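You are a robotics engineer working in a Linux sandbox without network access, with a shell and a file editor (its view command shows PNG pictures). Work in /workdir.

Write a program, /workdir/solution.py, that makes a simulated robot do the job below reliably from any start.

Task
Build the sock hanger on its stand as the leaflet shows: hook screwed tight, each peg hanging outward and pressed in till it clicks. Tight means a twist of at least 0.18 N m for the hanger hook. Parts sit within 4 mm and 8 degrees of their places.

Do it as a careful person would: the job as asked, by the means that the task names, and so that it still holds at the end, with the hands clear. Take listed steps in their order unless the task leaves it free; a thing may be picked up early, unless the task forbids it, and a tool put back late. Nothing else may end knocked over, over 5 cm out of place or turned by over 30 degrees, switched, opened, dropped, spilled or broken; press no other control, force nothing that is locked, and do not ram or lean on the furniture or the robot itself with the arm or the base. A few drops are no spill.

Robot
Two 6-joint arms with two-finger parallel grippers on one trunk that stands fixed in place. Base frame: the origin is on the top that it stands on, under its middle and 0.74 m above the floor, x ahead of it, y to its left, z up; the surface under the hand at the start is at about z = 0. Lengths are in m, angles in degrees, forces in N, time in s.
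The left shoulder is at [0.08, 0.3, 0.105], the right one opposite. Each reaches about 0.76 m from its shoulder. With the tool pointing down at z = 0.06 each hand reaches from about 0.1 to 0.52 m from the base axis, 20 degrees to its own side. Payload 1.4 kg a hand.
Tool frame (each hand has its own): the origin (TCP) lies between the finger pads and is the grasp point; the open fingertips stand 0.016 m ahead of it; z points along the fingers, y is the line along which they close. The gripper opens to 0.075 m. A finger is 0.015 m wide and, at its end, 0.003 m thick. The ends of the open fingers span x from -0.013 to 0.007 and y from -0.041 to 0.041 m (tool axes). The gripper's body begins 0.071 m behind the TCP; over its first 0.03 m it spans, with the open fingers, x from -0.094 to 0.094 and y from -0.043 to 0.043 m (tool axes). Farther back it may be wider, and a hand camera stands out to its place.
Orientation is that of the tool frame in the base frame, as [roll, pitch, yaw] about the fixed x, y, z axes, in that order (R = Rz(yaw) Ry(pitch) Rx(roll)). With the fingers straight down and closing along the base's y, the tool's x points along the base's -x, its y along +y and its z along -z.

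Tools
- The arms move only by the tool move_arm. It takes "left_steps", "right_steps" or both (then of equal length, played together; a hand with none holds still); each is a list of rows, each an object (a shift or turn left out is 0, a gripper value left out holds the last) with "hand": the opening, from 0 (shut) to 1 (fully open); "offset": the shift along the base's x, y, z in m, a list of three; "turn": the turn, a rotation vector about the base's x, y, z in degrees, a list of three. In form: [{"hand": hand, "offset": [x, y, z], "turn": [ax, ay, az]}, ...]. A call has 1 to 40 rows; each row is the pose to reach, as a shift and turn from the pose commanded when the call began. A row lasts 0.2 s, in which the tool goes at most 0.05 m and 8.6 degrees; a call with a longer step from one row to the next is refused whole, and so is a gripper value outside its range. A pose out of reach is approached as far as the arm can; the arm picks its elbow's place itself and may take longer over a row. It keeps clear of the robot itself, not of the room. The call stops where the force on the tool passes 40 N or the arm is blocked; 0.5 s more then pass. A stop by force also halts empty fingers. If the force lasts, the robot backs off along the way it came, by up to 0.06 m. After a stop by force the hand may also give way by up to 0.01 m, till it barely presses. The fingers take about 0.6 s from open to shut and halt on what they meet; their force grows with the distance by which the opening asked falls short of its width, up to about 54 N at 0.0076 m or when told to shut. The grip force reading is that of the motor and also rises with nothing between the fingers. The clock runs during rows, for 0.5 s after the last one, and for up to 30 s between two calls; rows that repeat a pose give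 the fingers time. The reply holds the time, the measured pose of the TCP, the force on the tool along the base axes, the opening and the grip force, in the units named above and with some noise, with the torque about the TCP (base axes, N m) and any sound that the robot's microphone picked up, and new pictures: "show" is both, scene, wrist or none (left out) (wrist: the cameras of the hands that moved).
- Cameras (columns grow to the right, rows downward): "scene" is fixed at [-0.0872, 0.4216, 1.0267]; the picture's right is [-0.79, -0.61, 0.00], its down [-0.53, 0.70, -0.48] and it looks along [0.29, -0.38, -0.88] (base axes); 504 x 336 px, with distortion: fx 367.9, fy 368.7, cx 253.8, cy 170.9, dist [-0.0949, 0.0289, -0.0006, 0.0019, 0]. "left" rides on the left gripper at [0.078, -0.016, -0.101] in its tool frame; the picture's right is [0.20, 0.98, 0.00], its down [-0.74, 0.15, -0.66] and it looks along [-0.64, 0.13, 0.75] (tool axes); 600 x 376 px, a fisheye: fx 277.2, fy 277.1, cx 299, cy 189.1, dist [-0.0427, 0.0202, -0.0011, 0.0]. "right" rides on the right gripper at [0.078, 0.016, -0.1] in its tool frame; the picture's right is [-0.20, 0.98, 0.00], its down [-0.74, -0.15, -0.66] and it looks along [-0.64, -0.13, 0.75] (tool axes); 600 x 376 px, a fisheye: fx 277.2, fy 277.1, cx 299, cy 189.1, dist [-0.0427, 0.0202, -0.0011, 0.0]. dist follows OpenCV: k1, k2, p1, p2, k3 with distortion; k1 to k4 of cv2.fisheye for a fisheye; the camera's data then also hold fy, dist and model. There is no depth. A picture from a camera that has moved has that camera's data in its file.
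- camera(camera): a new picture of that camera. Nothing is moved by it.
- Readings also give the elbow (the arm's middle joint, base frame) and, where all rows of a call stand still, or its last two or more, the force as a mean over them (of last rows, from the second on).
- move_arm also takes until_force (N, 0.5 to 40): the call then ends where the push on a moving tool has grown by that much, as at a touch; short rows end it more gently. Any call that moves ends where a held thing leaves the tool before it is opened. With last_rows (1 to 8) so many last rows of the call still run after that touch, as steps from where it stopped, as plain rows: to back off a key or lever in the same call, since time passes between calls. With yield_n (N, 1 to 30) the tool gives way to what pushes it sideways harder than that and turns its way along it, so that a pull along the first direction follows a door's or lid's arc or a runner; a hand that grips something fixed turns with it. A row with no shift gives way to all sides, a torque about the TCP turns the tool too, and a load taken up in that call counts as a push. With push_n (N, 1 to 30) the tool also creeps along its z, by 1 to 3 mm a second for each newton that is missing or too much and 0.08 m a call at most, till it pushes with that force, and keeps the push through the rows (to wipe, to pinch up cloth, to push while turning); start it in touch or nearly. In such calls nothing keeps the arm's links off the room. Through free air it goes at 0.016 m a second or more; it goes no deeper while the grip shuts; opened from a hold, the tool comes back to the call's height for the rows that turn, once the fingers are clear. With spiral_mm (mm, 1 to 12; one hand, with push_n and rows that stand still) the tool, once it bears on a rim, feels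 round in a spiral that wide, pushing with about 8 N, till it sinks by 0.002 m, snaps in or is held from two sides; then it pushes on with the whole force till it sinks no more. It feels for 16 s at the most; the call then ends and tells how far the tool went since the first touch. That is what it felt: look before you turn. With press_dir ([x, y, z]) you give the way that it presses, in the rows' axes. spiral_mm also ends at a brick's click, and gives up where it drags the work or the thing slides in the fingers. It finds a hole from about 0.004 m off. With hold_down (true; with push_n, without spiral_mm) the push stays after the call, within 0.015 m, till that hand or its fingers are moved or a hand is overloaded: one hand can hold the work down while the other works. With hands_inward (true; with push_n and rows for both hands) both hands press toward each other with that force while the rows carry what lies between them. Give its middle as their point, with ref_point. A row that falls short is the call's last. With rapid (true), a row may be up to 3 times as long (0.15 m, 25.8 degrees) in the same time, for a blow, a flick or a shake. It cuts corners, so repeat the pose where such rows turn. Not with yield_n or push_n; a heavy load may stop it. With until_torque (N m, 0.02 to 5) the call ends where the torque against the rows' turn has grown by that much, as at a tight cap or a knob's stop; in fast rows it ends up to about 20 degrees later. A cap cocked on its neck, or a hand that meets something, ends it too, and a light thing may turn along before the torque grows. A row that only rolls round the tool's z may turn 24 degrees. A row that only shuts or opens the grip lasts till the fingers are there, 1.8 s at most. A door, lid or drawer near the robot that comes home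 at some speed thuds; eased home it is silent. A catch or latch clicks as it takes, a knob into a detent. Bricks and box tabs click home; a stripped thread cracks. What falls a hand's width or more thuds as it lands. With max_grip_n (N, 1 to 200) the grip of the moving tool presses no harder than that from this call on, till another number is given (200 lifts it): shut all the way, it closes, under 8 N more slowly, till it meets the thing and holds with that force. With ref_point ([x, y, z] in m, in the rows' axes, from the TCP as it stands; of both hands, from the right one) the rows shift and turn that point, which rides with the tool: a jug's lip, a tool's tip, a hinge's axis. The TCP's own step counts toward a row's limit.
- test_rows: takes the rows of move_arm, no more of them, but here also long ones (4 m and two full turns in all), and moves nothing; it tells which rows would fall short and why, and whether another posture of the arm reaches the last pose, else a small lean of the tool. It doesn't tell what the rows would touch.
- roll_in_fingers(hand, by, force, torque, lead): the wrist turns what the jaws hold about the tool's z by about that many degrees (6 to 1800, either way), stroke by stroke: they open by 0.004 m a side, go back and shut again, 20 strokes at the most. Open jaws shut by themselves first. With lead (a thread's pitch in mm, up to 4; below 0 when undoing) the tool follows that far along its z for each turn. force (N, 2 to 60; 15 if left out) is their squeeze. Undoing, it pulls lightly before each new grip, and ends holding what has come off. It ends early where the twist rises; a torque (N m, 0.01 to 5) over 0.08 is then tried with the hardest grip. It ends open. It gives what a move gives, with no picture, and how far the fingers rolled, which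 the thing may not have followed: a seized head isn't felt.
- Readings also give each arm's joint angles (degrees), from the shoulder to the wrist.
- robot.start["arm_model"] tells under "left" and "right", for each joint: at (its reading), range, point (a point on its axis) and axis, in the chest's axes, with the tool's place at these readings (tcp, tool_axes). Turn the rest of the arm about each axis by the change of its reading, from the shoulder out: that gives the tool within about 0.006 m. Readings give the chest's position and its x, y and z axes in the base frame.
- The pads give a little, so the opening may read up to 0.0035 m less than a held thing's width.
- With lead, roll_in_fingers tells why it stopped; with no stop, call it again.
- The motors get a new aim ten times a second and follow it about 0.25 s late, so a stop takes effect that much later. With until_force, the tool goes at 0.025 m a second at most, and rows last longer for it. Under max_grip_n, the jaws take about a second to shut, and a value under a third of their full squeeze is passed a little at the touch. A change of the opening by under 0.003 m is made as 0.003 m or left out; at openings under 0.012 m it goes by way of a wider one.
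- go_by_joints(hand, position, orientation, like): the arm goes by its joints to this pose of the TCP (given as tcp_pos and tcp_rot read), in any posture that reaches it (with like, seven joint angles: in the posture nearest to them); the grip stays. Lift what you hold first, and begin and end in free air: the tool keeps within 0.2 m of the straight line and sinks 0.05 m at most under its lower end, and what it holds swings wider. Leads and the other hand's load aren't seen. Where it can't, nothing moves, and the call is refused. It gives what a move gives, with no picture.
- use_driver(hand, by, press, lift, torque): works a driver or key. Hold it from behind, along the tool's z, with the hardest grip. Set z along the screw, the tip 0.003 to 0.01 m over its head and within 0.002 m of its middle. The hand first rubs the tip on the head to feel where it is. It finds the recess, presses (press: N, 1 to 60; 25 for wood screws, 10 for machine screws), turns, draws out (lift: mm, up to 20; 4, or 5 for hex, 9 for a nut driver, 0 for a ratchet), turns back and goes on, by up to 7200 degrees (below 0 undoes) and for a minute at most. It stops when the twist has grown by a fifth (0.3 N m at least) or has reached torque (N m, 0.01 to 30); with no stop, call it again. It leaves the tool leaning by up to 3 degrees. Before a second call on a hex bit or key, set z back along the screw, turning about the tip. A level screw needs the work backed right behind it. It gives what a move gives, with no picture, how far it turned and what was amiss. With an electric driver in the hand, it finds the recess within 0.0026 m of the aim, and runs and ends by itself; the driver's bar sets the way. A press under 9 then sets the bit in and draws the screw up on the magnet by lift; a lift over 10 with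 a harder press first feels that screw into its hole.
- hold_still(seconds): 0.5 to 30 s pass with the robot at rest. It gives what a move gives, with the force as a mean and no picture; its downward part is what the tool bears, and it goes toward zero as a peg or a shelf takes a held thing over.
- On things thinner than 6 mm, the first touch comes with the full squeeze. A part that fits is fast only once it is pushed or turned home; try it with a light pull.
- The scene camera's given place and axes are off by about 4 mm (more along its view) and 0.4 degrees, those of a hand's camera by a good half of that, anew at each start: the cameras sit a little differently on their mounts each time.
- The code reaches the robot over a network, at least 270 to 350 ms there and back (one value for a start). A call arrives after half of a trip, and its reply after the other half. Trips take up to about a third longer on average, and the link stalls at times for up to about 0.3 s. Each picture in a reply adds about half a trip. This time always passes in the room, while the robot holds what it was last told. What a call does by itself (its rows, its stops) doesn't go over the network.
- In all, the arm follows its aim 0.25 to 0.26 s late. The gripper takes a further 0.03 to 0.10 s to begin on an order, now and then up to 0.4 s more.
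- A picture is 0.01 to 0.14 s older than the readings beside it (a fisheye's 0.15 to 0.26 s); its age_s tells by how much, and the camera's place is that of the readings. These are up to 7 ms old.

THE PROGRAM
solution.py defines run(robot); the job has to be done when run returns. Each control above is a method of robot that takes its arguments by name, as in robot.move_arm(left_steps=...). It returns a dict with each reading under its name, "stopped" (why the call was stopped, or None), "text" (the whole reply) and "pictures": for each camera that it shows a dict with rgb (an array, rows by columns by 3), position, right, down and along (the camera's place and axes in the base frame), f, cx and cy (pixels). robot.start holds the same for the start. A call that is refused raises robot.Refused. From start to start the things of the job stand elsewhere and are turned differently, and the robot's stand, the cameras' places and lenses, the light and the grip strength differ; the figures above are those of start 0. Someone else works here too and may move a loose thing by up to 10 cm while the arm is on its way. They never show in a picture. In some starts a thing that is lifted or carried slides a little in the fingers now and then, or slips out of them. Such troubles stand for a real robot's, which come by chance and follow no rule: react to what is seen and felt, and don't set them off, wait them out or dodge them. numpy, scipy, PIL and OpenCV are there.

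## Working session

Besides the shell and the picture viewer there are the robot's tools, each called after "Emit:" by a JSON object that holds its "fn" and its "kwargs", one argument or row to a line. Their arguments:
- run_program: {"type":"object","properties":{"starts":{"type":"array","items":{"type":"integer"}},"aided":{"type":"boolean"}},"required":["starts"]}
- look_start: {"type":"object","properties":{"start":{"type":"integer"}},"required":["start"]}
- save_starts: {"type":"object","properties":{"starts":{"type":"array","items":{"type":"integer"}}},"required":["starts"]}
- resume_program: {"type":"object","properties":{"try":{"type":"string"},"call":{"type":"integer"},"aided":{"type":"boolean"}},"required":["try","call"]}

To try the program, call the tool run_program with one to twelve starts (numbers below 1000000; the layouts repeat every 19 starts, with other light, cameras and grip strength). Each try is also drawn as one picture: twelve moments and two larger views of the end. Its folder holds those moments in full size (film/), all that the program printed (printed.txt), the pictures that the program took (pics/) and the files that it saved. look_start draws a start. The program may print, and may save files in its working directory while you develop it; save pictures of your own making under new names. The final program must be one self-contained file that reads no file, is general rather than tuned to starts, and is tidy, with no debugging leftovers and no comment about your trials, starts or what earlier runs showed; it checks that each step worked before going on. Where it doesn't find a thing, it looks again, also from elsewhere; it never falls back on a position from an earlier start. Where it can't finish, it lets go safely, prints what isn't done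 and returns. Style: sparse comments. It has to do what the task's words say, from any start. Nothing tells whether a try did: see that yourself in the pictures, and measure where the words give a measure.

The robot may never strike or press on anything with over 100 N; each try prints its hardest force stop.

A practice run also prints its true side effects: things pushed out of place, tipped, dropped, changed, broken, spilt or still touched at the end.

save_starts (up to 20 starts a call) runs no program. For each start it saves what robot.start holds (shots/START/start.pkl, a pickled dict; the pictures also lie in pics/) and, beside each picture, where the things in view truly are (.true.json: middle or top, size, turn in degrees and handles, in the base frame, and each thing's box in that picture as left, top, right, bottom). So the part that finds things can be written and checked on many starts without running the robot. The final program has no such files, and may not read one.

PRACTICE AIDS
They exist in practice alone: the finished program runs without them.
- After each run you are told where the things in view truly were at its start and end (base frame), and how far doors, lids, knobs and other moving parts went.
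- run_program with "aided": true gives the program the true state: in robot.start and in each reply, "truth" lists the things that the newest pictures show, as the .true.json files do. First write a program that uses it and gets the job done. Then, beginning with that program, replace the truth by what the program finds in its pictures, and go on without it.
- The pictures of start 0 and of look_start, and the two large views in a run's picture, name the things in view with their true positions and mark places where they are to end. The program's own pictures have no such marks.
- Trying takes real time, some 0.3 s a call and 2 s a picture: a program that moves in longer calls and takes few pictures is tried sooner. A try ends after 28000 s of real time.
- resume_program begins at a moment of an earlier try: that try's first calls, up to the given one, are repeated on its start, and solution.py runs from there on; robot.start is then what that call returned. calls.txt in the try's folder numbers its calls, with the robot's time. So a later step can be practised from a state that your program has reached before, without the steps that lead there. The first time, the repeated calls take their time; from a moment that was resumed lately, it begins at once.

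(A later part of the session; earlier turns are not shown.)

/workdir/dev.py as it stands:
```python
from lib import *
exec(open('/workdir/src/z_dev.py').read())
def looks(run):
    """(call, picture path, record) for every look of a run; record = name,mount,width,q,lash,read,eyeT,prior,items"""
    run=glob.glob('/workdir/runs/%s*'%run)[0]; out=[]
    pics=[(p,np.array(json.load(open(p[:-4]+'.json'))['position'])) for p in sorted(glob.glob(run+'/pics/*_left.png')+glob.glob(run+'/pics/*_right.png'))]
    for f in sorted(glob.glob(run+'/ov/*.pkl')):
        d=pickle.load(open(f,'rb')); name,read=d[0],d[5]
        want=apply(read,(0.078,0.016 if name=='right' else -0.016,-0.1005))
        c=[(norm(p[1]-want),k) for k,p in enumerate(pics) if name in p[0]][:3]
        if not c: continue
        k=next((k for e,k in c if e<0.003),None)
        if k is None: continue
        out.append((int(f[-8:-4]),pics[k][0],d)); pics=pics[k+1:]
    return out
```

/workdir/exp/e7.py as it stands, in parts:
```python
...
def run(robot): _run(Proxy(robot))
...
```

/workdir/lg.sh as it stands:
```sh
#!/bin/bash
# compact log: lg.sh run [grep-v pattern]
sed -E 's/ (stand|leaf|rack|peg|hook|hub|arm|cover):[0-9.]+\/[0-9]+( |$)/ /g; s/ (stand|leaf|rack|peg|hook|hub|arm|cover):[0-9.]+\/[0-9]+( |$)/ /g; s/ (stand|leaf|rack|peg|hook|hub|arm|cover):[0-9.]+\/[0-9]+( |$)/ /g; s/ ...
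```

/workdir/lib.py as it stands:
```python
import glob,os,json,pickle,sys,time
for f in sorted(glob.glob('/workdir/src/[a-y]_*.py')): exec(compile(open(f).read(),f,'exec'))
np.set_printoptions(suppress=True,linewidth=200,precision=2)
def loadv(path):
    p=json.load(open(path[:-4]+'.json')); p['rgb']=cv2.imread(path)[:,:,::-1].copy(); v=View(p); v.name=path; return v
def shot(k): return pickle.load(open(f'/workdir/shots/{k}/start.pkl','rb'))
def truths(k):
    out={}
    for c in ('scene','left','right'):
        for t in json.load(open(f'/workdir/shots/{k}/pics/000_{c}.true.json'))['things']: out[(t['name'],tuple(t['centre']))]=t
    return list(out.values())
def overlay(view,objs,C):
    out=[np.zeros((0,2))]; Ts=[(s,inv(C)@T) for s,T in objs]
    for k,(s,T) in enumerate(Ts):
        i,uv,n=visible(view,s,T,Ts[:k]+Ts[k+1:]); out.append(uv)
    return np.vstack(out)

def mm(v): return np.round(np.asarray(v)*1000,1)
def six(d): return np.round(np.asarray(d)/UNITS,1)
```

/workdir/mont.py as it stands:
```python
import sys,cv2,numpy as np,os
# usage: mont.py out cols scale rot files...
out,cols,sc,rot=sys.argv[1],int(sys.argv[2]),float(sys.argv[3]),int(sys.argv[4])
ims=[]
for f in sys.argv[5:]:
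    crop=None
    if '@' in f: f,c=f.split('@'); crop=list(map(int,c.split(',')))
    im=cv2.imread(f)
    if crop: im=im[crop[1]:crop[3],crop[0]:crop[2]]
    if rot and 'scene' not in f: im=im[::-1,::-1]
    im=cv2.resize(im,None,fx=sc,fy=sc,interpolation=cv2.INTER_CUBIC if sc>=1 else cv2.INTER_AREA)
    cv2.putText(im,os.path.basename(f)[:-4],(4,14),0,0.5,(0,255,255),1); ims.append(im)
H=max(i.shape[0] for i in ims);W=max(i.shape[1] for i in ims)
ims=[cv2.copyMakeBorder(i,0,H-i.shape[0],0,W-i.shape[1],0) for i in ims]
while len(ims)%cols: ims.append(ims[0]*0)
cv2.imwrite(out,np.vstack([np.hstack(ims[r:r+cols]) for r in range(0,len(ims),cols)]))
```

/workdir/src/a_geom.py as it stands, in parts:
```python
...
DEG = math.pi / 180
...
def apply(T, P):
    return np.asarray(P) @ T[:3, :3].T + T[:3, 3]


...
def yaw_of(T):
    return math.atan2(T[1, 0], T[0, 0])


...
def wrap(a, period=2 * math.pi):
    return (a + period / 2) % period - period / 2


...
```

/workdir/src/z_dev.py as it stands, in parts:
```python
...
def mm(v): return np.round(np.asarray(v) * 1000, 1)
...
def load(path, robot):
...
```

View /workdir/runs/028_start3812/film.png

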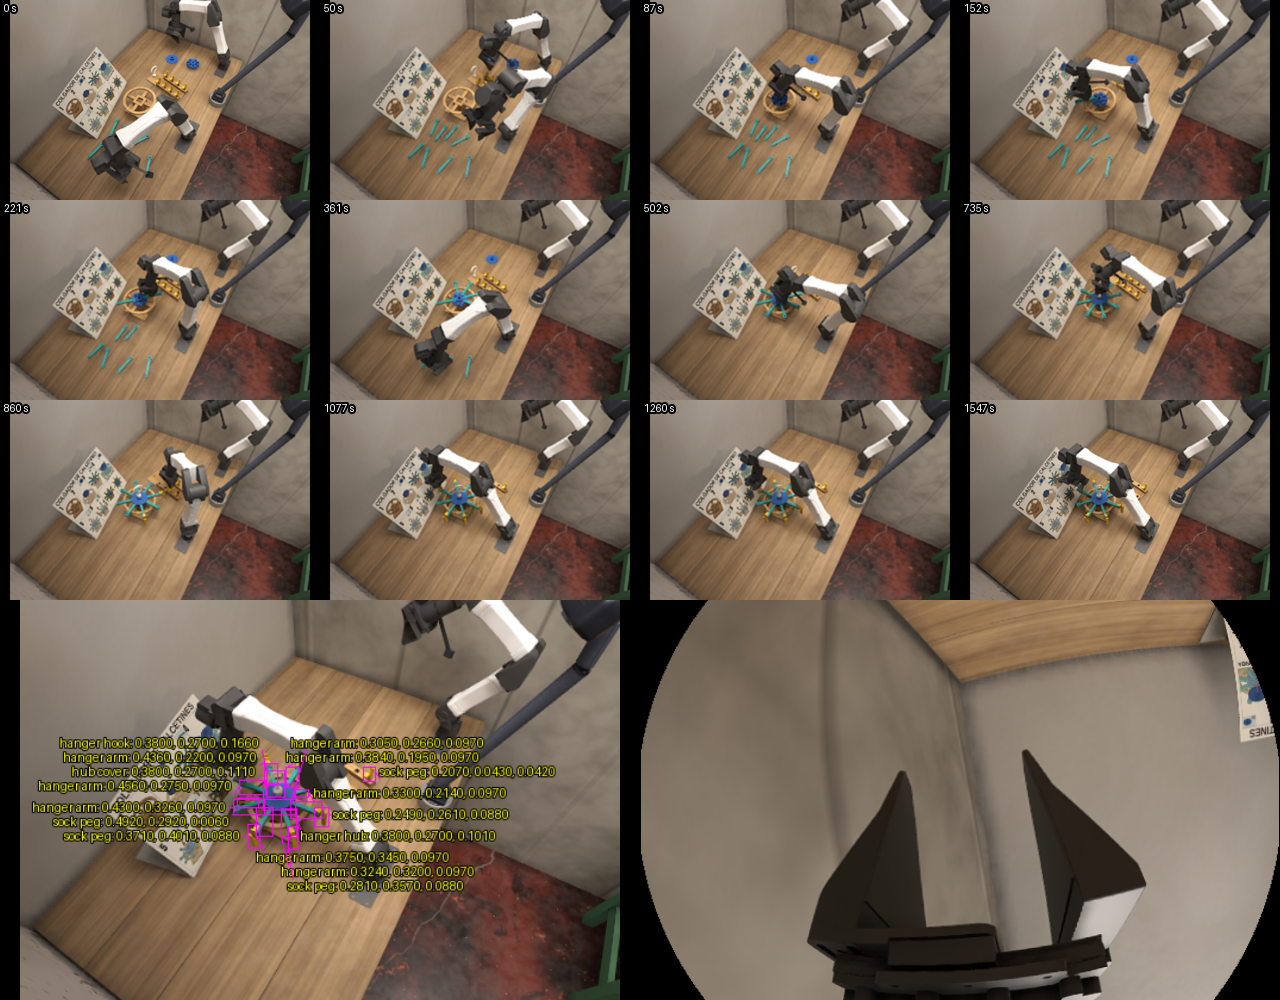

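```bash
cd /workdir && ./lg.sh 028_start3812 | awk -F'[][]' '$2>=379 && $2<=412' | cut -c1-190; R=runs/028_start3812; ls $R/ov | grep jpg | awk -F_ '$1>=385 && $1<=400' | tr '\n' ' '; python3 - <<'EOF'
from dev import *
import glob
for f in sorted(glob.glob('/workdir/runs/028_start3812/ov/*.pkl')):
    c=int(f[-8:-4])
    if c<160 or c>400: continue
    d=pickle.load(open(f,'rb'))
    for it in d[8]:
        if it[0]=='arm' and it[5] and abs(wrap(yaw_of(it[1])))<0.3 and it[4]>0:
            T=it[1]; print(c,'arm7',mm(T[:3,3]),'head',mm(apply(T,(0.0905,0,0.0145))),'yaw %.1f'%(yaw_of(T)/DEG),'%.2f/%d'%it[3:5])
EOF
```

```text
[379] look left eye [-0.1 -0.1 -0.1 0.1 -0. -0. ] arm:0.75/154 peg:0.74/251[-0.3 -0.3 -0.2 0.6 -0.6 -0.4] 0.6s
[379] released peg [376.9 384.5 107.6] yaw 91.4 tilt 0.8
[379] HOME? peg 1 [-0.7 -0.1 4.1 0.6 -0.5 0.4] True
[379] PLAN peg [254.5 25. 42.2] left [0, 0, 0]/90/15 slot 7 
[380] look left eye [-0.5 1.1 0.2 0.1 -0.1 -0. ] hub:0.54/109 peg:0.75/300 0.6s
[382] look left eye [-0.1 -0.1 0.1 -0. -0. 0. ] cover:0.82/207 arm:0.82/153 peg:0.70/299[-0. -0.2 -0. 0. -0. 0.2] 0.6s
[384] took peg [-0.7 0. -0.3 0. -0. 0. ] open 18.5
[386] look left eye [ 0.2 -0.3 -0. -0.1 -0.1 0.1] cover:0.82/220 arm:0.96/73 *peg:0.61/315[-0.3 0.4 -0.4 0.4 -0.2 -0.2] 0.6s
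[386] part off [ 2.9 -1.1 25.6 0.3 -0.2 0. ] tip 25.8 F [0.7 0.8 0.6] M [-0.01 0.04 0.01] lag [-0.7 0. -0.2]
[387] look left eye [ 0.1 -0. 0.2 -0.1 -0.1 -0.1] cover:0.85/219 arm:0.94/66 *peg:0.61/315[-0.2 0.4 -0.4 0.3 -0.2 -0.2] 0.7s
[387] part off [ 0.9 -0.1 14. 0.4 0.6 -0.1] tip 13.4 F [ 1.3 -0.7 0.6] M [0.04 0.02 0.02] lag [0.5 1. 4.4]
[390] look left eye [-0.4 -0. 0.1 0. -0. 0. ] cover:0.87/219 arm:0.97/63 *peg:0.61/308[-0.2 0.4 -0.5 0.4 -0.2 -0.2] 0.6s
[390] part off [ 0.3 -0.8 8.9 -0.1 0. -0.3] tip 8.3 F [ 3.1 -0.1 0.2] M [ 0. 0.01 -0.01] lag [0.5 1. 2.4]
[391] look left eye [-0.3 -0. 0. 0. 0. 0. ] cover:0.86/219 arm:0.97/62 *peg:0.59/303[-0.2 0.4 -0.4 0.3 -0.2 -0.2] 0.7s
[391] part off [ 0.6 -0.8 5.7 -0.1 -0.2 0.1] tip 5.1 F [0.7 1. 1. ] M [ 0. 0.06 -0.01] lag [-0.4 0. -0.4]
[392] look left eye [-0.1 -0. 0. 0. 0. -0. ] cover:0.87/219 arm:0.97/62 *peg:0.59/303[-0.2 0.4 -0.4 0.3 -0.2 -0.2] 0.7s
[392] part off [ 0.6 -0.9 5.8 -0.1 -0.1 0.1] tip 5.3 F [1. 0.6 0.5] M [ 0.03 0.07 -0.03] lag [-0.7 -0.2 -0.9]
[392] wiggle
[393] look left eye [ 0.6 0. -0. -0. 0. -0.1] cover:0.87/220 arm:0.98/62 *peg:0.57/304[-0.2 0.4 -0.4 0.2 -0.2 -0.2] 0.6s
[393] part off [ 0.2 -1.4 6.5 0.1 -0.7 0. ] tip 5.9 F [-1.3 0.1 -0.2] M [ 0.03 -0.04 0.03] lag [-1. 0. -1.9]
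[393] wiggle
[394] look left eye [-0. 0.2 -0.1 -0. 0. 0. ] cover:0.84/220 arm:0.96/62 *peg:0.59/304[-0.2 0.4 -0.4 0.2 -0.2 -0.2] 0.7s
[394] part off [ 0.5 -1.5 6. -0.2 -0.5 -0. ] tip 5.5 F [-1.4 0.3 -1. ] M [ 0.03 0.01 -0.01] lag [ 0.5 -0.1 -1.4]
[394] part off [ 0.5 -1.5 6. -0.2 -0.5 -0. ] tip 5.5 F [-1.4 0.3 -1. ] M [ 0.03 0.01 -0.01] lag [ 0.5 -0.1 -1.4]
[396] look left eye [-0.2 -0. -0.1 -0.1 -0. 0. ] cover:0.85/219 arm:0.96/71 *peg:0.60/315[-0.3 0.4 -0.5 0.4 -0.1 -0.2] 0.7s
[396] part off [ 1.8 -1.4 21.3 -0.3 -0.7 0.3] tip 20.8 F [-2.1 0.9 -1. ] M [0. 0.01 0.01] lag [ 0.7 0.2 -0.9]
[398] look left eye [ 0. -0.1 0.2 0.1 0. -0. ] cover:0.87/219 arm:0.94/64 *peg:0.60/315[-0.2 0.4 -0.4 0.3 -0.2 -0.2] 0.6s
[398] part off [ 2.2 -0.6 12.6 0. -0.6 0.3] tip 12.1 F [ 2.6 -0.7 3.9] M [0.01 0.08 0.02] lag [-1.1 -1.7 -5.4]
[398] wiggle
[399] look left eye [ 0.1 -0. 0. -0. 0. -0. ] cover:0.86/219 arm:0.96/63 *peg:0.61/315[-0.2 0.4 -0.5 0.3 -0.2 -0.2] 0.7s
[399] part off [ 2.2 -0.7 12.6 -0.1 -0.6 0. ] tip 12.2 F [0.8 0.9 2.7] M [0. 0.07 0.04] lag [-1.1 -1.9 -5.2]
[399] wiggle
[400] look left eye [-0.1 0. 0. 0. 0. 0. ] cover:0.87/219 arm:0.97/62 *peg:0.60/315[-0.2 0.4 -0.5 0.3 -0.1 -0.2] 0.6s
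[400] part off [ 1.7 -0.6 12.6 -0.1 -0.6 -0.1] tip 12.1 F [2.2 0.5 3.5] M [-0.03 0.06 -0.01] lag [-0.3 -2.2 -5.3]
[400] part off [ 1.7 -0.6 12.6 -0.1 -0.6 -0.1] tip 12.1 F [2.2 0.5 3.5] M [-0.03 0.06 -0.01] lag [-0.3 -2.2 -5.3]
[402] look left eye [-0.2 -0.1 0.1 0. -0. 0. ] cover:0.85/219 arm:0.98/64 *peg:0.58/315[-0.3 0.4 -0.5 0.3 -0.1 -0.2] 0.7s
[402] part off [ 1.6 0.4 17.6 0.2 0. -0.2] tip 17.1 F [-1. 0. 0.] M [-0.04 0.01 0. ] lag [-0.2 0.5 0. ]
[404] look left eye [-0.1 -0.2 -0.1 -0.1 -0. -0. ] cover:0.88/219 arm:0.99/61 *peg:0.59/304[-0.2 0.4 -0.5 0.3 -0.2 -0.2] 0.7s
[404] part off [ 0.4 -1. 6. 0.2 0.2 -0.3] tip 5.4 F [ 2. -1.1 -0.1] M [-0.03 0.07 0.04] lag [0.2 0.7 1.7]
[405] look left eye [ 0.2 -0. 0. -0. 0. -0.1] cover:0.86/219 arm:1.00/59 *peg:0.57/304[-0.2 0.4 -0.4 0.2 -0.2 -0.1] 0.6s
[405] part off [ 0.4 -0.9 6. 0.2 -0.1 -0.4] tip 5.4 F [ 2. -0.1 3.1] M [ 0.02 0.15 -0.01] lag [-1.4 -0.3 -4.1]
[405] wiggle
[406] look left eye [-0.2 -0. 0. 0. 0. 0. ] cover:0.85/219 arm:0.97/61 *peg:0.56/304[-0.2 0.4 -0.4 0.2 -0.2 -0.1] 0.7s
[406] part off [ 0.6 -1.1 6.2 -0.1 -0.3 0.3] tip 5.6 F [ 2.4 -0.4 3.2] M [-0.02 0.18 -0.01] lag [-0.5 -0.3 -4.6]
[406] wiggle
[407] look left eye [ 0.1 -0. 0. -0. 0. -0.1] cover:0.87/219 arm:0.98/60 *peg:0.56/304[-0.2 0.4 -0.4 0.2 -0.2 -0.1] 0.6s
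[407] part off [ 0.4 -1.4 6.3 -0.1 -0.6 -0.3] tip 5.7 F [ 0.7 -0.5 1.8] M [0.02 0.12 0.02] lag [-0.9 -0.4 -4.7]
[407] part off [ 0.4 -1.4 6.3 -0.1 -0.6 -0.3] tip 5.7 F [ 0.7 -0.5 1.8] M [0.02 0.12 0.02] lag [-0.9 -0.4 -4.7]
[409] look left eye [-0.4 0.1 -0.1 -0.1 -0. 0.1] cover:0.84/219 arm:0.98/68 *peg:0.60/315[-0.3 0.4 -0.4 0.3 -0.1 -0.2] 0.8s
[409] part off [ 1.4 -1.4 20.1 -0.2 -0.2 0.2] tip 19.6 F [-2.5 -0.1 -1. ] M [ 0.05 -0.04 -0.01] lag [-0.9 0.5 -1.8]
0386_left.jpg 0387_left.jpg 0390_left.jpg 0391_left.jpg 0392_left.jpg 0393_left.jpg 0394_left.jpg 0396_left.jpg 0398_left.jpg 0399_left.jpg 0400_left.jpg 174 arm7 [408.6 263.8  90.2] head [499.2 265.1 104.3] yaw 0.8 0.90/176
175 arm7 [408.7 263.7  90.2] head [499.2 265.2 104.3] yaw 0.8 0.88/171
176 arm7 [408.8 263.7  90.2] head [499.3 265.2 104.3] yaw 0.9 0.88/165
177 arm7 [408.8 263.6  90.2] head [499.3 265.2 104.3] yaw 1.0 0.88/159
180 arm7 [408.8 263.5  90.1] head [499.3 265.2 104.3] yaw 1.0 0.85/179
188 arm7 [408.8 263.2  90.1] head [499.3 265.4 104.3] yaw 1.3 0.56/34
189 arm7 [408.8 263.3  90.1] head [499.3 265.4 104.3] yaw 1.3 0.28/16
193 arm7 [408.8 263.2  90.1] head [499.3 265.4 104.3] yaw 1.3 0.70/2
199 arm7 [408.8 263.2  90.1] head [499.3 264.8 104.2] yaw 1.0 0.82/81
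200 arm7 [408.7 263.2  90.1] head [499.3 264.9 104.3] yaw 1.0 0.78/116
202 arm7 [408.7 263.2  90.1] head [499.3 264.9 104.2] yaw 1.0 0.72/68
209 arm7 [408.5 263.9  90.1] head [499.1 264.9 104.2] yaw 0.6 0.87/176
210 arm7 [408.5 264.   90.1] head [499.  264.9 104.2] yaw 0.5 0.87/175
215 arm7 [408.3 264.2  90.1] head [498.9 264.5 104.2] yaw 0.1 0.86/174
219 arm7 [408.2 263.4  90.3] head [498.8 264.4 104.2] yaw 0.6 0.85/175
220 arm7 [408.5 263.8  90.1] head [499.2 264.8 103.8] yaw 0.5 0.84/170
228 arm7 [408.3 263.6  90.1] head [498.9 264.5 103.8] yaw 0.5 0.83/168
235 arm7 [408.  263.4  90.2] head [498.6 264.3 104. ] yaw 0.5 0.83/170
242 arm7 [407.9 263.2  90.2] head [498.5 264.1 104.1] yaw 0.5 0.84/167
249 arm7 [408.  263.7  90.1] head [498.5 264.8 104.1] yaw 0.7 0.83/170
257 arm7 [407.9 263.3  90.1] head [498.5 264.2 104. ] yaw 0.5 0.84/167
265 arm7 [407.7 263.5  90.1] head [498.3 264.2 104.1] yaw 0.4 0.83/170
271 arm7 [407.7 263.5  90.1] head [498.3 264.2 104.2] yaw 0.4 0.85/167
285 arm7 [408.2 263.   90.1] head [498.8 263.4 104.1] yaw 0.2 0.75/147
289 arm7 [407.7 263.1  90.2] head [498.3 263.6 104.1] yaw 0.3 0.67/159
291 arm7 [407.5 263.1  90.1] head [498.1 263.7 104. ] yaw 0.3 0.72/136
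296 arm7 [407.5 263.2  90.1] head [498.1 264.2 103.9] yaw 0.6 0.64/122
297 arm7 [407.5 263.2  90.1] head [498.2 264.4 103.9] yaw 0.7 0.55/102
300 arm7 [407.5 263.   90.2] head [498.1 264.2 104. ] yaw 0.7 0.51/86
301 arm7 [407.6 263.3  90.1] head [498.2 265.1 103.9] yaw 1.0 0.53/70
304 arm7 [407.6 263.   90.1] head [498.2 264.7 103.9] yaw 1.0 0.66/113
319 arm7 [407.7 263.3  90.2] head [498.2 265.5 104.5] yaw 1.3 0.94/15
320 arm7 [407.6 263.2  90.2] head [498.1 264.6 104.2] yaw 0.8 0.71/110
322 arm7 [407.5 263.5  90.1] head [498.1 265.  104.1] yaw 0.9 0.73/149
326 arm7 [407.6 263.6  90.2] head [498.1 265.2 104.3] yaw 1.0 0.85/166
327 arm7 [407.6 263.6  90.1] head [498.1 265.2 104.3] yaw 1.0 0.86/165
329 arm7 [407.7 263.5  90.1] head [498.2 264.9 104.3] yaw 0.8 0.84/162
330 arm7 [407.8 263.5  90.1] head [498.3 264.9 104.3] yaw 0.8 0.84/162
333 arm7 [407.7 263.5  90.1] head [498.2 264.9 104.4] yaw 0.8 0.84/165
334 arm7 [407.6 263.4  90.1] head [498.2 264.4 104.3] yaw 0.6 0.70/156
336 arm7 [407.5 263.5  90. ] head [498.1 264.6 104.1] yaw 0.7 0.63/124
341 arm7 [407.5 263.3  90. ] head [498.1 264.9 104.1] yaw 1.0 0.79/168
342 arm7 [407.7 263.2  90. ] head [498.2 264.8 104.1] yaw 1.0 0.79/168
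345 arm7 [407.7 263.2  90. ] head [498.2 264.8 104.1] yaw 1.0 0.83/168
346 arm7 [407.7 263.3  90. ] head [498.3 264.9 104.1] yaw 1.0 0.74/168
349 arm7 [407.8 263.2  90. ] head [498.4 264.8 104. ] yaw 1.0 0.79/171
350 arm7 [408.1 263.3  90. ] head [498.7 264.9 104.1] yaw 1.0 0.69/147
352 arm7 [408.3 263.6  90. ] head [498.8 265.1 104.1] yaw 0.9 0.62/104
356 arm7 [407.6 263.6  90. ] head [498.2 265.1 104.2] yaw 0.9 0.80/166
357 arm7 [407.8 263.6  89.9] head [498.3 264.9 104.2] yaw 0.8 0.85/166
359 arm7 [407.8 263.6  89.9] head [498.3 265.2 104.2] yaw 1.0 0.88/160
360 arm7 [407.8 263.8  89.9] head [498.3 265.8 104.1] yaw 1.2 0.87/155
363 arm7 [407.7 264.   89.9] head [498.3 265.8 104.2] yaw 1.2 0.89/175
380 arm7 [408.1 263.9  89.9] head [498.6 265.9 104.3] yaw 1.2 0.72/161
382 arm7 [408.  264.   89.8] head [498.5 266.1 104.2] yaw 1.3 0.66/148
386 arm7 [407.5 263.9  90. ] head [498.  266.  104.4] yaw 1.3 0.91/183
387 arm7 [407.5 263.9  90. ] head [498.  266.2 104.4] yaw 1.5 0.86/171
390 arm7 [407.5 263.9  90.1] head [498.  266.5 104.3] yaw 1.7 0.83/160
391 arm7 [407.4 263.9  90. ] head [498.  266.5 104.1] yaw 1.8 0.85/154
392 arm7 [407.4 264.   90. ] head [497.9 266.6 104. ] yaw 1.8 0.84/154
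393 arm7 [407.6 264.1  90. ] head [498.1 267.1 104. ] yaw 2.0 0.86/151
394 arm7 [407.8 263.8  90. ] head [498.4 266.8 103.9] yaw 2.0 0.88/147
396 arm7 [407.9 263.8  90. ] head [498.4 266.2 103.8] yaw 1.7 0.91/173
398 arm7 [407.8 263.8  90. ] head [498.4 266.4 103.7] yaw 1.8 0.87/159
399 arm7 [407.9 263.8  90. ] head [498.5 266.5 103.6] yaw 1.8 0.87/159
400 arm7 [408.1 263.7  90.1] head [498.7 266.3 103.7] yaw 1.8 0.88/161
```

```bash
cd /workdir && R=runs/028_start3812; python3 - <<'EOF'
from dev import *
L={c:p for c,p,d in looks('028_start3812')}
print({c:os.path.basename(L[c]) for c in (386,391,394,398,405,407) if c in L})
import subprocess
fs=[L[c]+'@200,60,420,240' for c in (391,405,398)]
subprocess.run(['python3','mont.py','v/a.png','3','2.6','1']+fs)
EOF
python3 mont.py v/b.png 2 0.62 0 $R/ov/0391_left.jpg $R/ov/0405_left.jpg $R/ov/0357_left.jpg $R/ov/0360_left.jpg
```

```text
{386: '439_left.png', 391: '444_left.png', 394: '447_left.png', 398: '451_left.png', 405: '459_left.png', 407: '461_left.png'}
```

View /workdir/v/a.png

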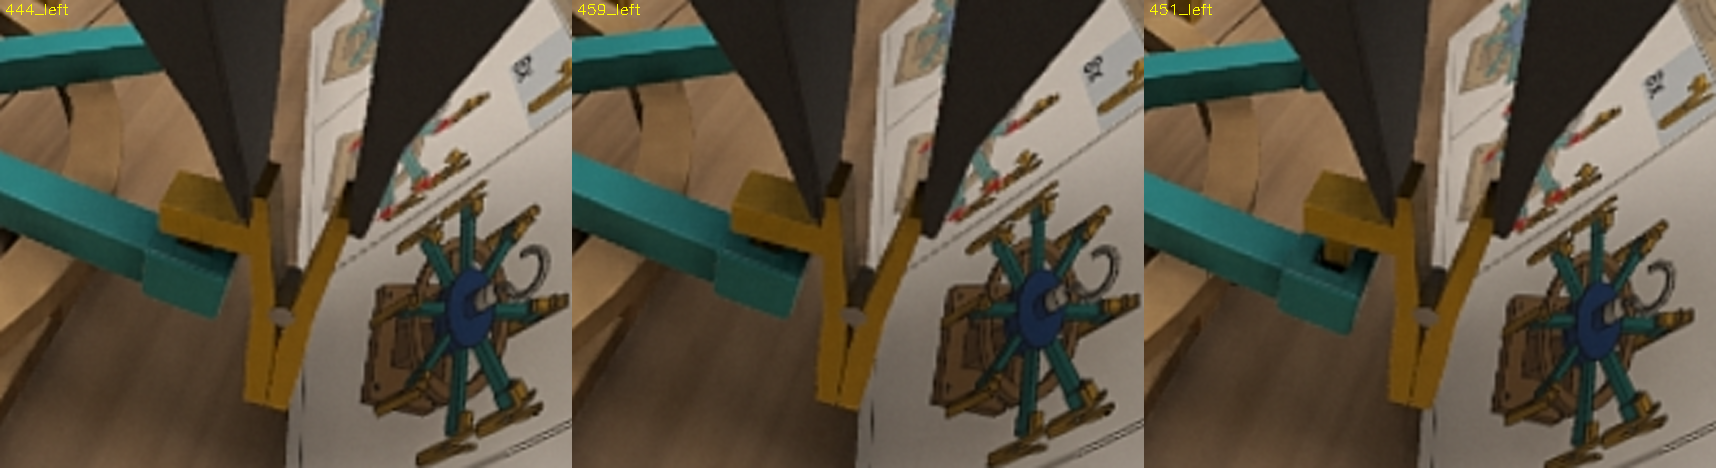

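View /workdir/v/b.png

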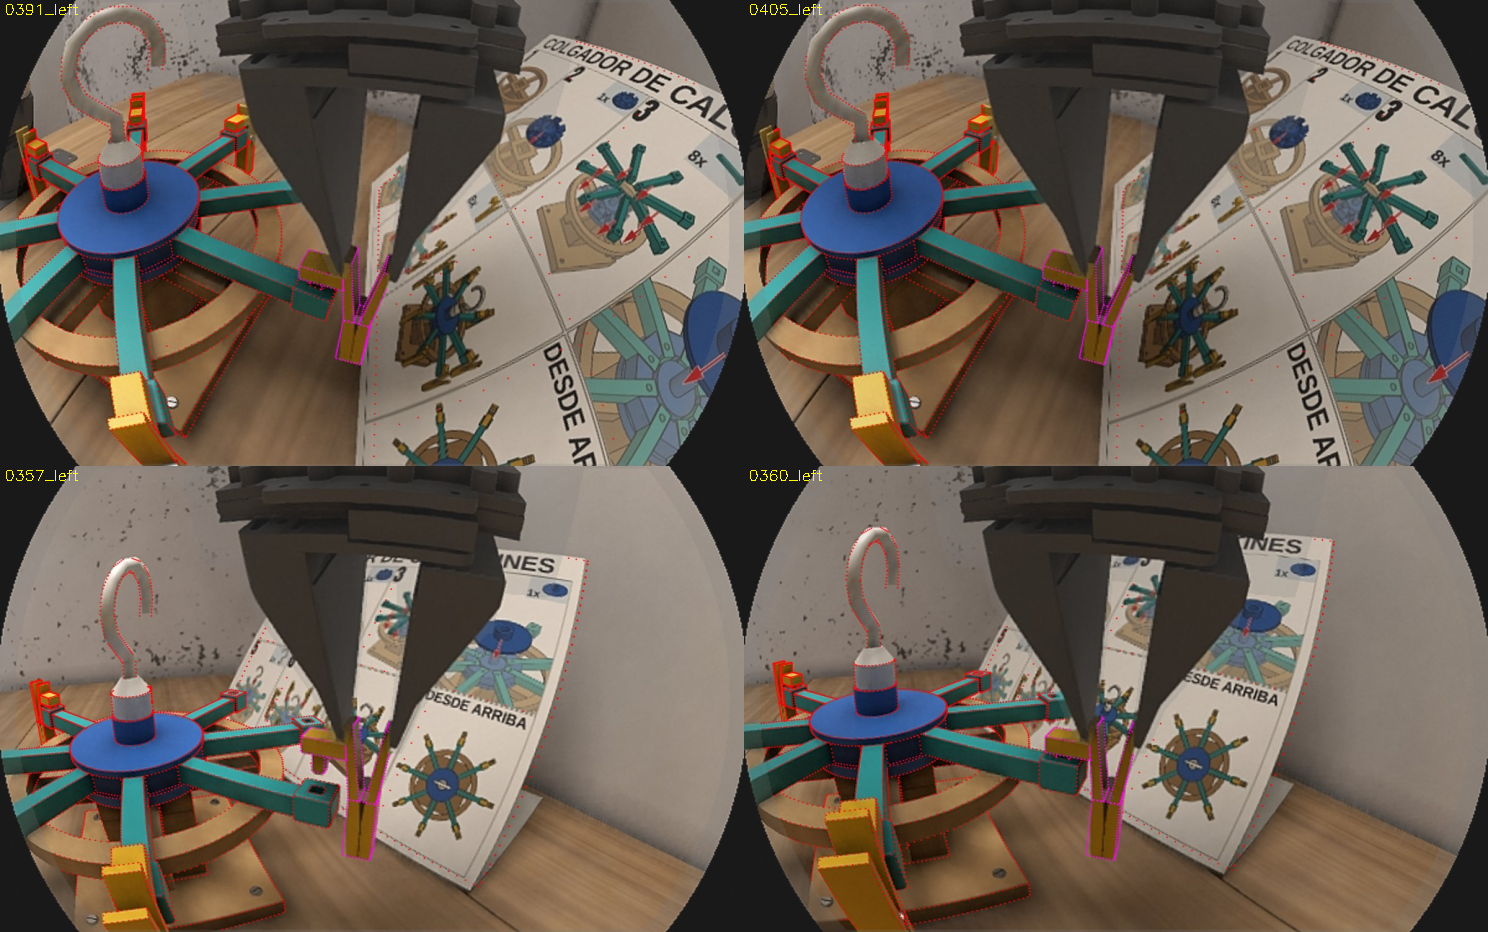

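```bash
cd /workdir && ./lg.sh 028_start5927 | awk -F'[][]' '($2>=507 && $2<=532) || ($2>=554 && $2<=563) || ($2>=616 && $2<=625)' | cut -c1-150; grep -n "above(hand, hand.T\|above(holder" src/*.py
```

```text
[507] look right eye [-0.1 -0.1 0.1 0. 0. 0.1] peg:0.71/345 arm:0.79/141 peg:0.74/328[ 0.5 -0.2 -0.7 -0.2 0.7 -0.2] 0.7s
[507] released peg [299. -63.5 107.1] yaw -135.3 tilt 0.6
[507] HOME? peg 2 [ 0.5 -0.2 2.7 0.1 0.6 0. ] True
[507] CHECKPOINT pressing peg(s) in real 2202s sim 1391.7
[507] PRESS left {0: '[0, 0, 0]/240/10', 1: '[0, 0, 0]/150/40', 5: '[0, 0, 0]/270/50', 6: '[0, 0, 0]/270/20', 7: '[0, 0, 0]/240/10'} hold [ -2.1 -38.2
[508] look right eye [-0.2 0.2 -0.1 0.1 0.1 0.1] peg:0.76/129 cover:0.86/213 0.6s
[510] bear right miss [0.7 0.4 1.2] rot [-0. -0.2 -0.3] F [ 0.3 -0.1 1.6]
[511] bear right miss [ 1.4 0.6 -0.1] rot [ 0.1 -0.1 -0.7] F [ 1.6 -0.7 4.9]
[512] bear right miss [ 3.3 -0.7 -1.1] rot [ 0.6 0.3 -0.8] F [-2.7 -0.7 4.9]
[513] look left eye [-0.1 0.4 -0.3 0. -0. 0. ] arm:0.79/161 arm:0.73/137 0.8s
[513] HOME? peg 5 [ 0.3 -0.1 2.3 0.1 -0.3 1.5] True
[517] bear left miss [ 0.5 -1.7 0.2] rot [ 0.2 -0.5 0.3] F [ 4.3 -0.7 1.8]
[518] bear left miss [ 0.8 0.3 -1.4] rot [ 0.1 -0.1 0.1] F [ 4.5 -1.4 5.7]
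[519] bear left miss [ 0.9 2.3 -3.3] rot [-0.2 0.4 -0. ] F [-3.7 0.6 5.9]
[520] bear left miss [ 4. 2.5 -4.6] rot [-0.7 0.1 0.4] F [ 5.8 -2.6 13.1]
[522] look left eye [-0.2 0.3 -0.1 -0. -0.1 -0.1] peg:0.75/277 arm:0.72/9 0.6s
[522] PRESSED 5 False
[523] look left eye [ 0.2 0.1 -0.5 0. -0.1 0. ] arm:0.91/54 arm:0.00/5 0.7s
[523] HOME? peg 6 [-0. 0.2 2.9 -0.4 -0.2 0.2] True
[525] bear left miss [0.2 0.2 0.7] rot [ 0.2 0.2 -0.1] F [ 3.7 -1.4 1.5]
[526] bear left miss [-0.3 0.5 -0.6] rot [-0. 0.3 -0. ] F [-9. 3.3 -0.5]
[527] bear left miss [ 0.1 1.4 -1.3] rot [-0.3 0.4 0.1] F [ 4.7 -1.6 7.5]
[528] bear left miss [-0.7 0.5 -2.2] rot [-0.5 0.4 0.2] F [ 6.2 -2.1 12.8]
[529] bear left miss [-0.7 1.8 -3.4] rot [-0.7 1.2 0.1] F [-2.8 0.3 13.2]
[530] move_arm stopped: None ['heard: snap']
[530] bear left miss [-0.8 2.7 -5.1] rot [-0.8 1.5 0.1] F [ 3.6 -0.2 19. ]
[532] look left eye [-0. 0.3 -0.3 -0. 0. 0. ] arm:0.82/152 arm:0.94/19 0.6s
[532] PRESSED 6 True
[554] look left eye [ 0.3 0.2 -0.2 -0. -0.1 0.1] peg:0.69/41 arm:0.79/150 0.6s
[554] PRESSED 0 True
[555] look left eye [ 0.1 -0.2 -0.2 -0.1 0.1 0.1] peg:0.70/327 arm:0.80/159 0.7s
[555] HOME? peg 1 [-0.2 0.1 2.6 0.3 1. 0.5] True
[557] bear left miss [-0.1 -0.2 0.1] rot [-0.1 0.2 -0.1] F [ 1.2 -0.6 1.2]
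[558] bear left miss [-0.4 1. -0.8] rot [0.1 0. 0.1] F [ 0.6 -1.5 5.8]
[559] bear left miss [-1. 1.7 -2.2] rot [0.1 0.1 0.3] F [-0.3 -0.5 8.4]
[560] bear left miss [-1.1 2.1 -3. ] rot [0. 0.4 0.4] F [-0.2 0.1 13.7]
[561] bear left miss [-1.5 3.3 -6.8] rot [-0.4 1.3 0.8] F [-1.4 0.7 17.2]
[563] look left eye [ 0. 0.3 0. -0.1 0.1 -0. ] peg:0.68/344 arm:0.80/157 0.8s
[563] PRESSED 1 False
[616] look right eye [-0.3 0.6 -0.3 -0. 0. -0.1] arm:0.91/18 arm:0.91/42 0.4s
[616] PRESSED 4 True
[617] look right eye [ 0.2 -0.4 -0. 0. -0. -0. ] arm:0.73/78 0.4s
[617] HOME? peg 5 [ 0.3 0.3 2.2 -0.2 0. 0.6] True
[620] bear right miss [0.6 0.7 0.4] rot [-0.1 -0.2 -0.2] F [ 0. -0.5 1. ]
[621] bear right miss [ 1.4 -1.9 -0.8] rot [0.3 0.2 0. ] F [0.5 0.1 3.5]
[622] bear right miss [ 2.8 -1. -2.8] rot [ 0.9 0.4 -0.6] F [-8.3 -2. 4. ]
[623] bear right miss [ 5.5 -1.3 -4.4] rot [ 1.5 0.3 -1.2] F [-5.2 -0.7 9.1]
[625] look right eye [ 0.2 -0.3 -0.1 -0. -0.1 -0. ] arm:0.89/72 0.4s
[625] PRESSED 5 False
src/k_skills.py:252:            hand.go(self.above(hand, hand.T, hover))
src/k_skills.py:255:        return hand.go(self.above(hand, hand.T, thing.kind.lift), step=0.008)
src/m_job.py:160:                hand.go(self.above(hand, hand.T, 0.02))
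src/m_job.py:180:        reply = hand.go(self.above(hand, hand.T, 0.03), 0.01, picture=True)
src/m_job.py:200:        hand.go(self.above(hand, hand.T, 0.02))
src/n_fasten.py:42:            hand.go(self.above(hand, hand.T, 0.02))
src/n_fasten.py:184:            reply = hand.go(self.above(hand, hand.T, 0.02), 0.01, picture=True)
src/n_fasten.py:200:            holder.go(self.above(holder, holder.T, 0.025), 0.01)
src/o_run.py:80:                    hand.go(self.above(hand, hand.T, 0.06))
```

```bash
cd /workdir && ./lg.sh 028_start3812 | awk -F'[][]' '($2>=12 && $2<=102)' | grep -E "PLAN|part off|wiggle|Setback|released" | cut -c1-130 | head -70
```

```text
[12] PLAN hub [ 252.9 -215.6 30.9] left [0, 0, 34]/270/35 slot 0 
[23] part off [-1.1 4.7 18.6 1.4 -0.6 -0.4] tip 18.6 F [ 1.2 -0.7 0.5] M [0.04 0.02 0. ] lag [ 3.9 -1.8 1.9]
[24] part off [-2. 3.9 14.9 1. -0.2 -0. ] tip 14.9 F [0.2 0.4 0.8] M [ 0.01 0.11 -0.02] lag [ 4.8 -1.8 1.6]
[30] part off [ 0.1 -5.3 14.7 -1. 0.2 0.1] tip 14.7 F [1.6 0.2 1.4] M [ 0.02 0.08 -0.01] lag [-3. -0.9 -1. ]
[30] wiggle
[31] part off [-0. -5.9 14.8 -1.5 0. -0.1] tip 14.8 F [ 1.6 -0.7 1.7] M [0.05 0.05 0.02] lag [-3.3 -0.1 -1. ]
[31] wiggle
[32] part off [ 0.5 -3.7 14.9 -1.6 0.4 0.2] tip 14.9 F [ 1.2 -0.5 0.8] M [-0.02 0.04 0. ] lag [-3.1 0.1 -1.3]
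[32] part off [ 0.5 -3.7 14.9 -1.6 0.4 0.2] tip 14.9 F [ 1.2 -0.5 0.8] M [-0.02 0.04 0. ] lag [-3.1 0.1 -1.3]
[35] part off [-3.5 1.7 22.8 0.9 0.2 0.2] tip 22.8 F [-0.4 -0.3 -1.4] M [-0.01 0.04 0. ] lag [ 1.9 -1.9 1.2]
[36] part off [-1.6 0.8 17.3 0.5 0.2 0.2] tip 17.3 F [ 1. -0.8 0.4] M [0.02 0.05 0.02] lag [ 1.2 -1.3 1. ]
[40] part off [-0.1 1. 8.3 0.1 0.2 -0.1] tip 8.3 F [ 0.8 0.6 -0.4] M [ 0. 0.04 -0.01] lag [ 1.9 -1.8 0.1]
[41] part off [ 0.4 0.7 0.9 -0.2 -0. -0. ] tip 0.9 F [ 0.1 -0.3 0.2] M [-0.01 0.07 0.02] lag [ 0.8 -1.3 -0.9]
[44] released hub [377.6 265.6 70.8] yaw 45.2 tilt 0.1
[44] PLAN arm [436.5 453.3 7.3] left [38, 0, 2]/0/20 slot 0 
[52] part off [ 3.1 3.6 23.6 -0. 0.5 0.1] tip 23.5 F [ 0.2 0.2 -1. ] M [0. 0.03 0. ] lag [-0.4 0.7 1.5]
[53] part off [ 0.9 1.6 14.9 0.2 0.1 -0. ] tip 14.9 F [ 1.5 -0.6 0.6] M [ 0.01 0.04 -0.03] lag [-0.3 1.6 1.1]
[55] part off [ 0.5 -0.2 7.2 0.1 -0.2 0.1] tip 7.2 F [0.9 1.7 0.8] M [-0.05 0.08 -0.05] lag [-0.6 0.3 -1. ]
[56] part off [-0.6 -0.4 0.2 -0.2 0.1 0.2] tip 0.2 F [0.5 0. 0.3] M [-0.01 0.02 0.03] lag [-0.8 0.4 -0.9]
[59] released arm [399.5 284.9 90.6] yaw 45.1 tilt 0.5
[59] PLAN arm [266. 445.5 7.1] left [38, 0, 2]/180/20 slot 4 
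[66] part off [-2.1 -1.3 25.9 0.4 0.1 0.2] tip 25.9 F [ 2.4 -1.5 2.9] M [-0.01 0.03 0.04] lag [-1.6 1.5 -0.7]
[67] part off [-2.1 -2. 18.2 -0.1 0.2 0.2] tip 18.2 F [0.5 0.9 0.7] M [-0.02 0.01 -0.01] lag [-1.5 1. -1.4]
[71] part off [-0.6 2.3 11.3 0.6 0.3 -0.2] tip 11.2 F [-0.1 -0.8 3.1] M [ 0.04 -0.04 0.03] lag [-3.2 -0.5 -5.3]
[71] wiggle
[72] part off [-2.7 3.6 11.4 1. 1. -0.3] tip 11.3 F [-0.1 -0.3 4.1] M [ 0.08 -0.03 0.03] lag [-4. -2.6 -4.3]
[72] wiggle
[73] part off [-1.8 2.7 11.5 1.5 1.1 -0.1] tip 11.4 F [0.3 0. 2.8] M [ 0.1 -0.08 -0.01] lag [-4.3 -3.1 -4.2]
[73] part off [-1.8 2.7 11.5 1.5 1.1 -0.1] tip 11.4 F [0.3 0. 2.8] M [ 0.1 -0.08 -0.01] lag [-4.3 -3.1 -4.2]
[76] part off [ 1.2 0.6 15.7 -0.4 -0.3 -0.4] tip 15.7 F [-1.4 0.9 -0.3] M [0.03 0.03 0.01] lag [ 0.6 -0.1 0.3]
[81] part off [-1.2 0.5 8.6 0. 0.2 -0.5] tip 8.6 F [-0.5 0.4 0.6] M [0.07 0.02 0.02] lag [-0. 0. -1.8]
[82] part off [-1.2 0.2 1.6 0.1 0.1 -0.3] tip 1.6 F [0. 0.1 0.3] M [0.01 0.05 0.01] lag [ 0.2 -0.3 -1.6]
[83] part off [-1.3 0.1 -0.5 -0. -0. 0. ] tip -0.5 F [-0.1 0.9 0.3] M [-0.06 -0.01 -0.02] lag [ 0.4 0.3 -1. ]
[86] released arm [358.7 242.8 89.9] yaw -133.7 tilt 1.0
[86] PLAN arm [334.9 432.3 7.2] left [38, 0, 2]/0/0 slot 5 
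[87] PLAN arm [382.8 464.8 7.1] left [38, 0, 2]/0/10 slot 6 
[95] part off [ 0.8 0.2 26.2 0.4 -0.3 0.1] tip 26.2 F [ 0.6 -0.2 1. ] M [-0.02 0.02 -0.02] lag [-0.4 -0.2 -1.9]
[96] part off [ 0.5 -0.7 14.6 -0. 0. 0.1] tip 14.6 F [1.4 0.1 1.7] M [0. 0.02 0.02] lag [ 0.1 -0.7 1.4]
[98] part off [ 1. 0.4 7. -0.1 -0.2 -0.1] tip 7.0 F [ 0. -0.3 0.2] M [0. 0.03 0.03] lag [-0.5 -0.5 -0.8]
[99] part off [ 1. 0.5 -0.6 -0.2 -0.3 -0.2] tip -0.6 F [ 1.3 -0.7 0.9] M [-0.01 0.05 -0.02] lag [-0.8 -0.2 -0.6]
[102] released arm [400.5 242.9 89.7] yaw -44.6 tilt 1.4
[102] PLAN arm [334.1 432.7 7.1] left [38, 0, 2]/180/0 slot 5 
```

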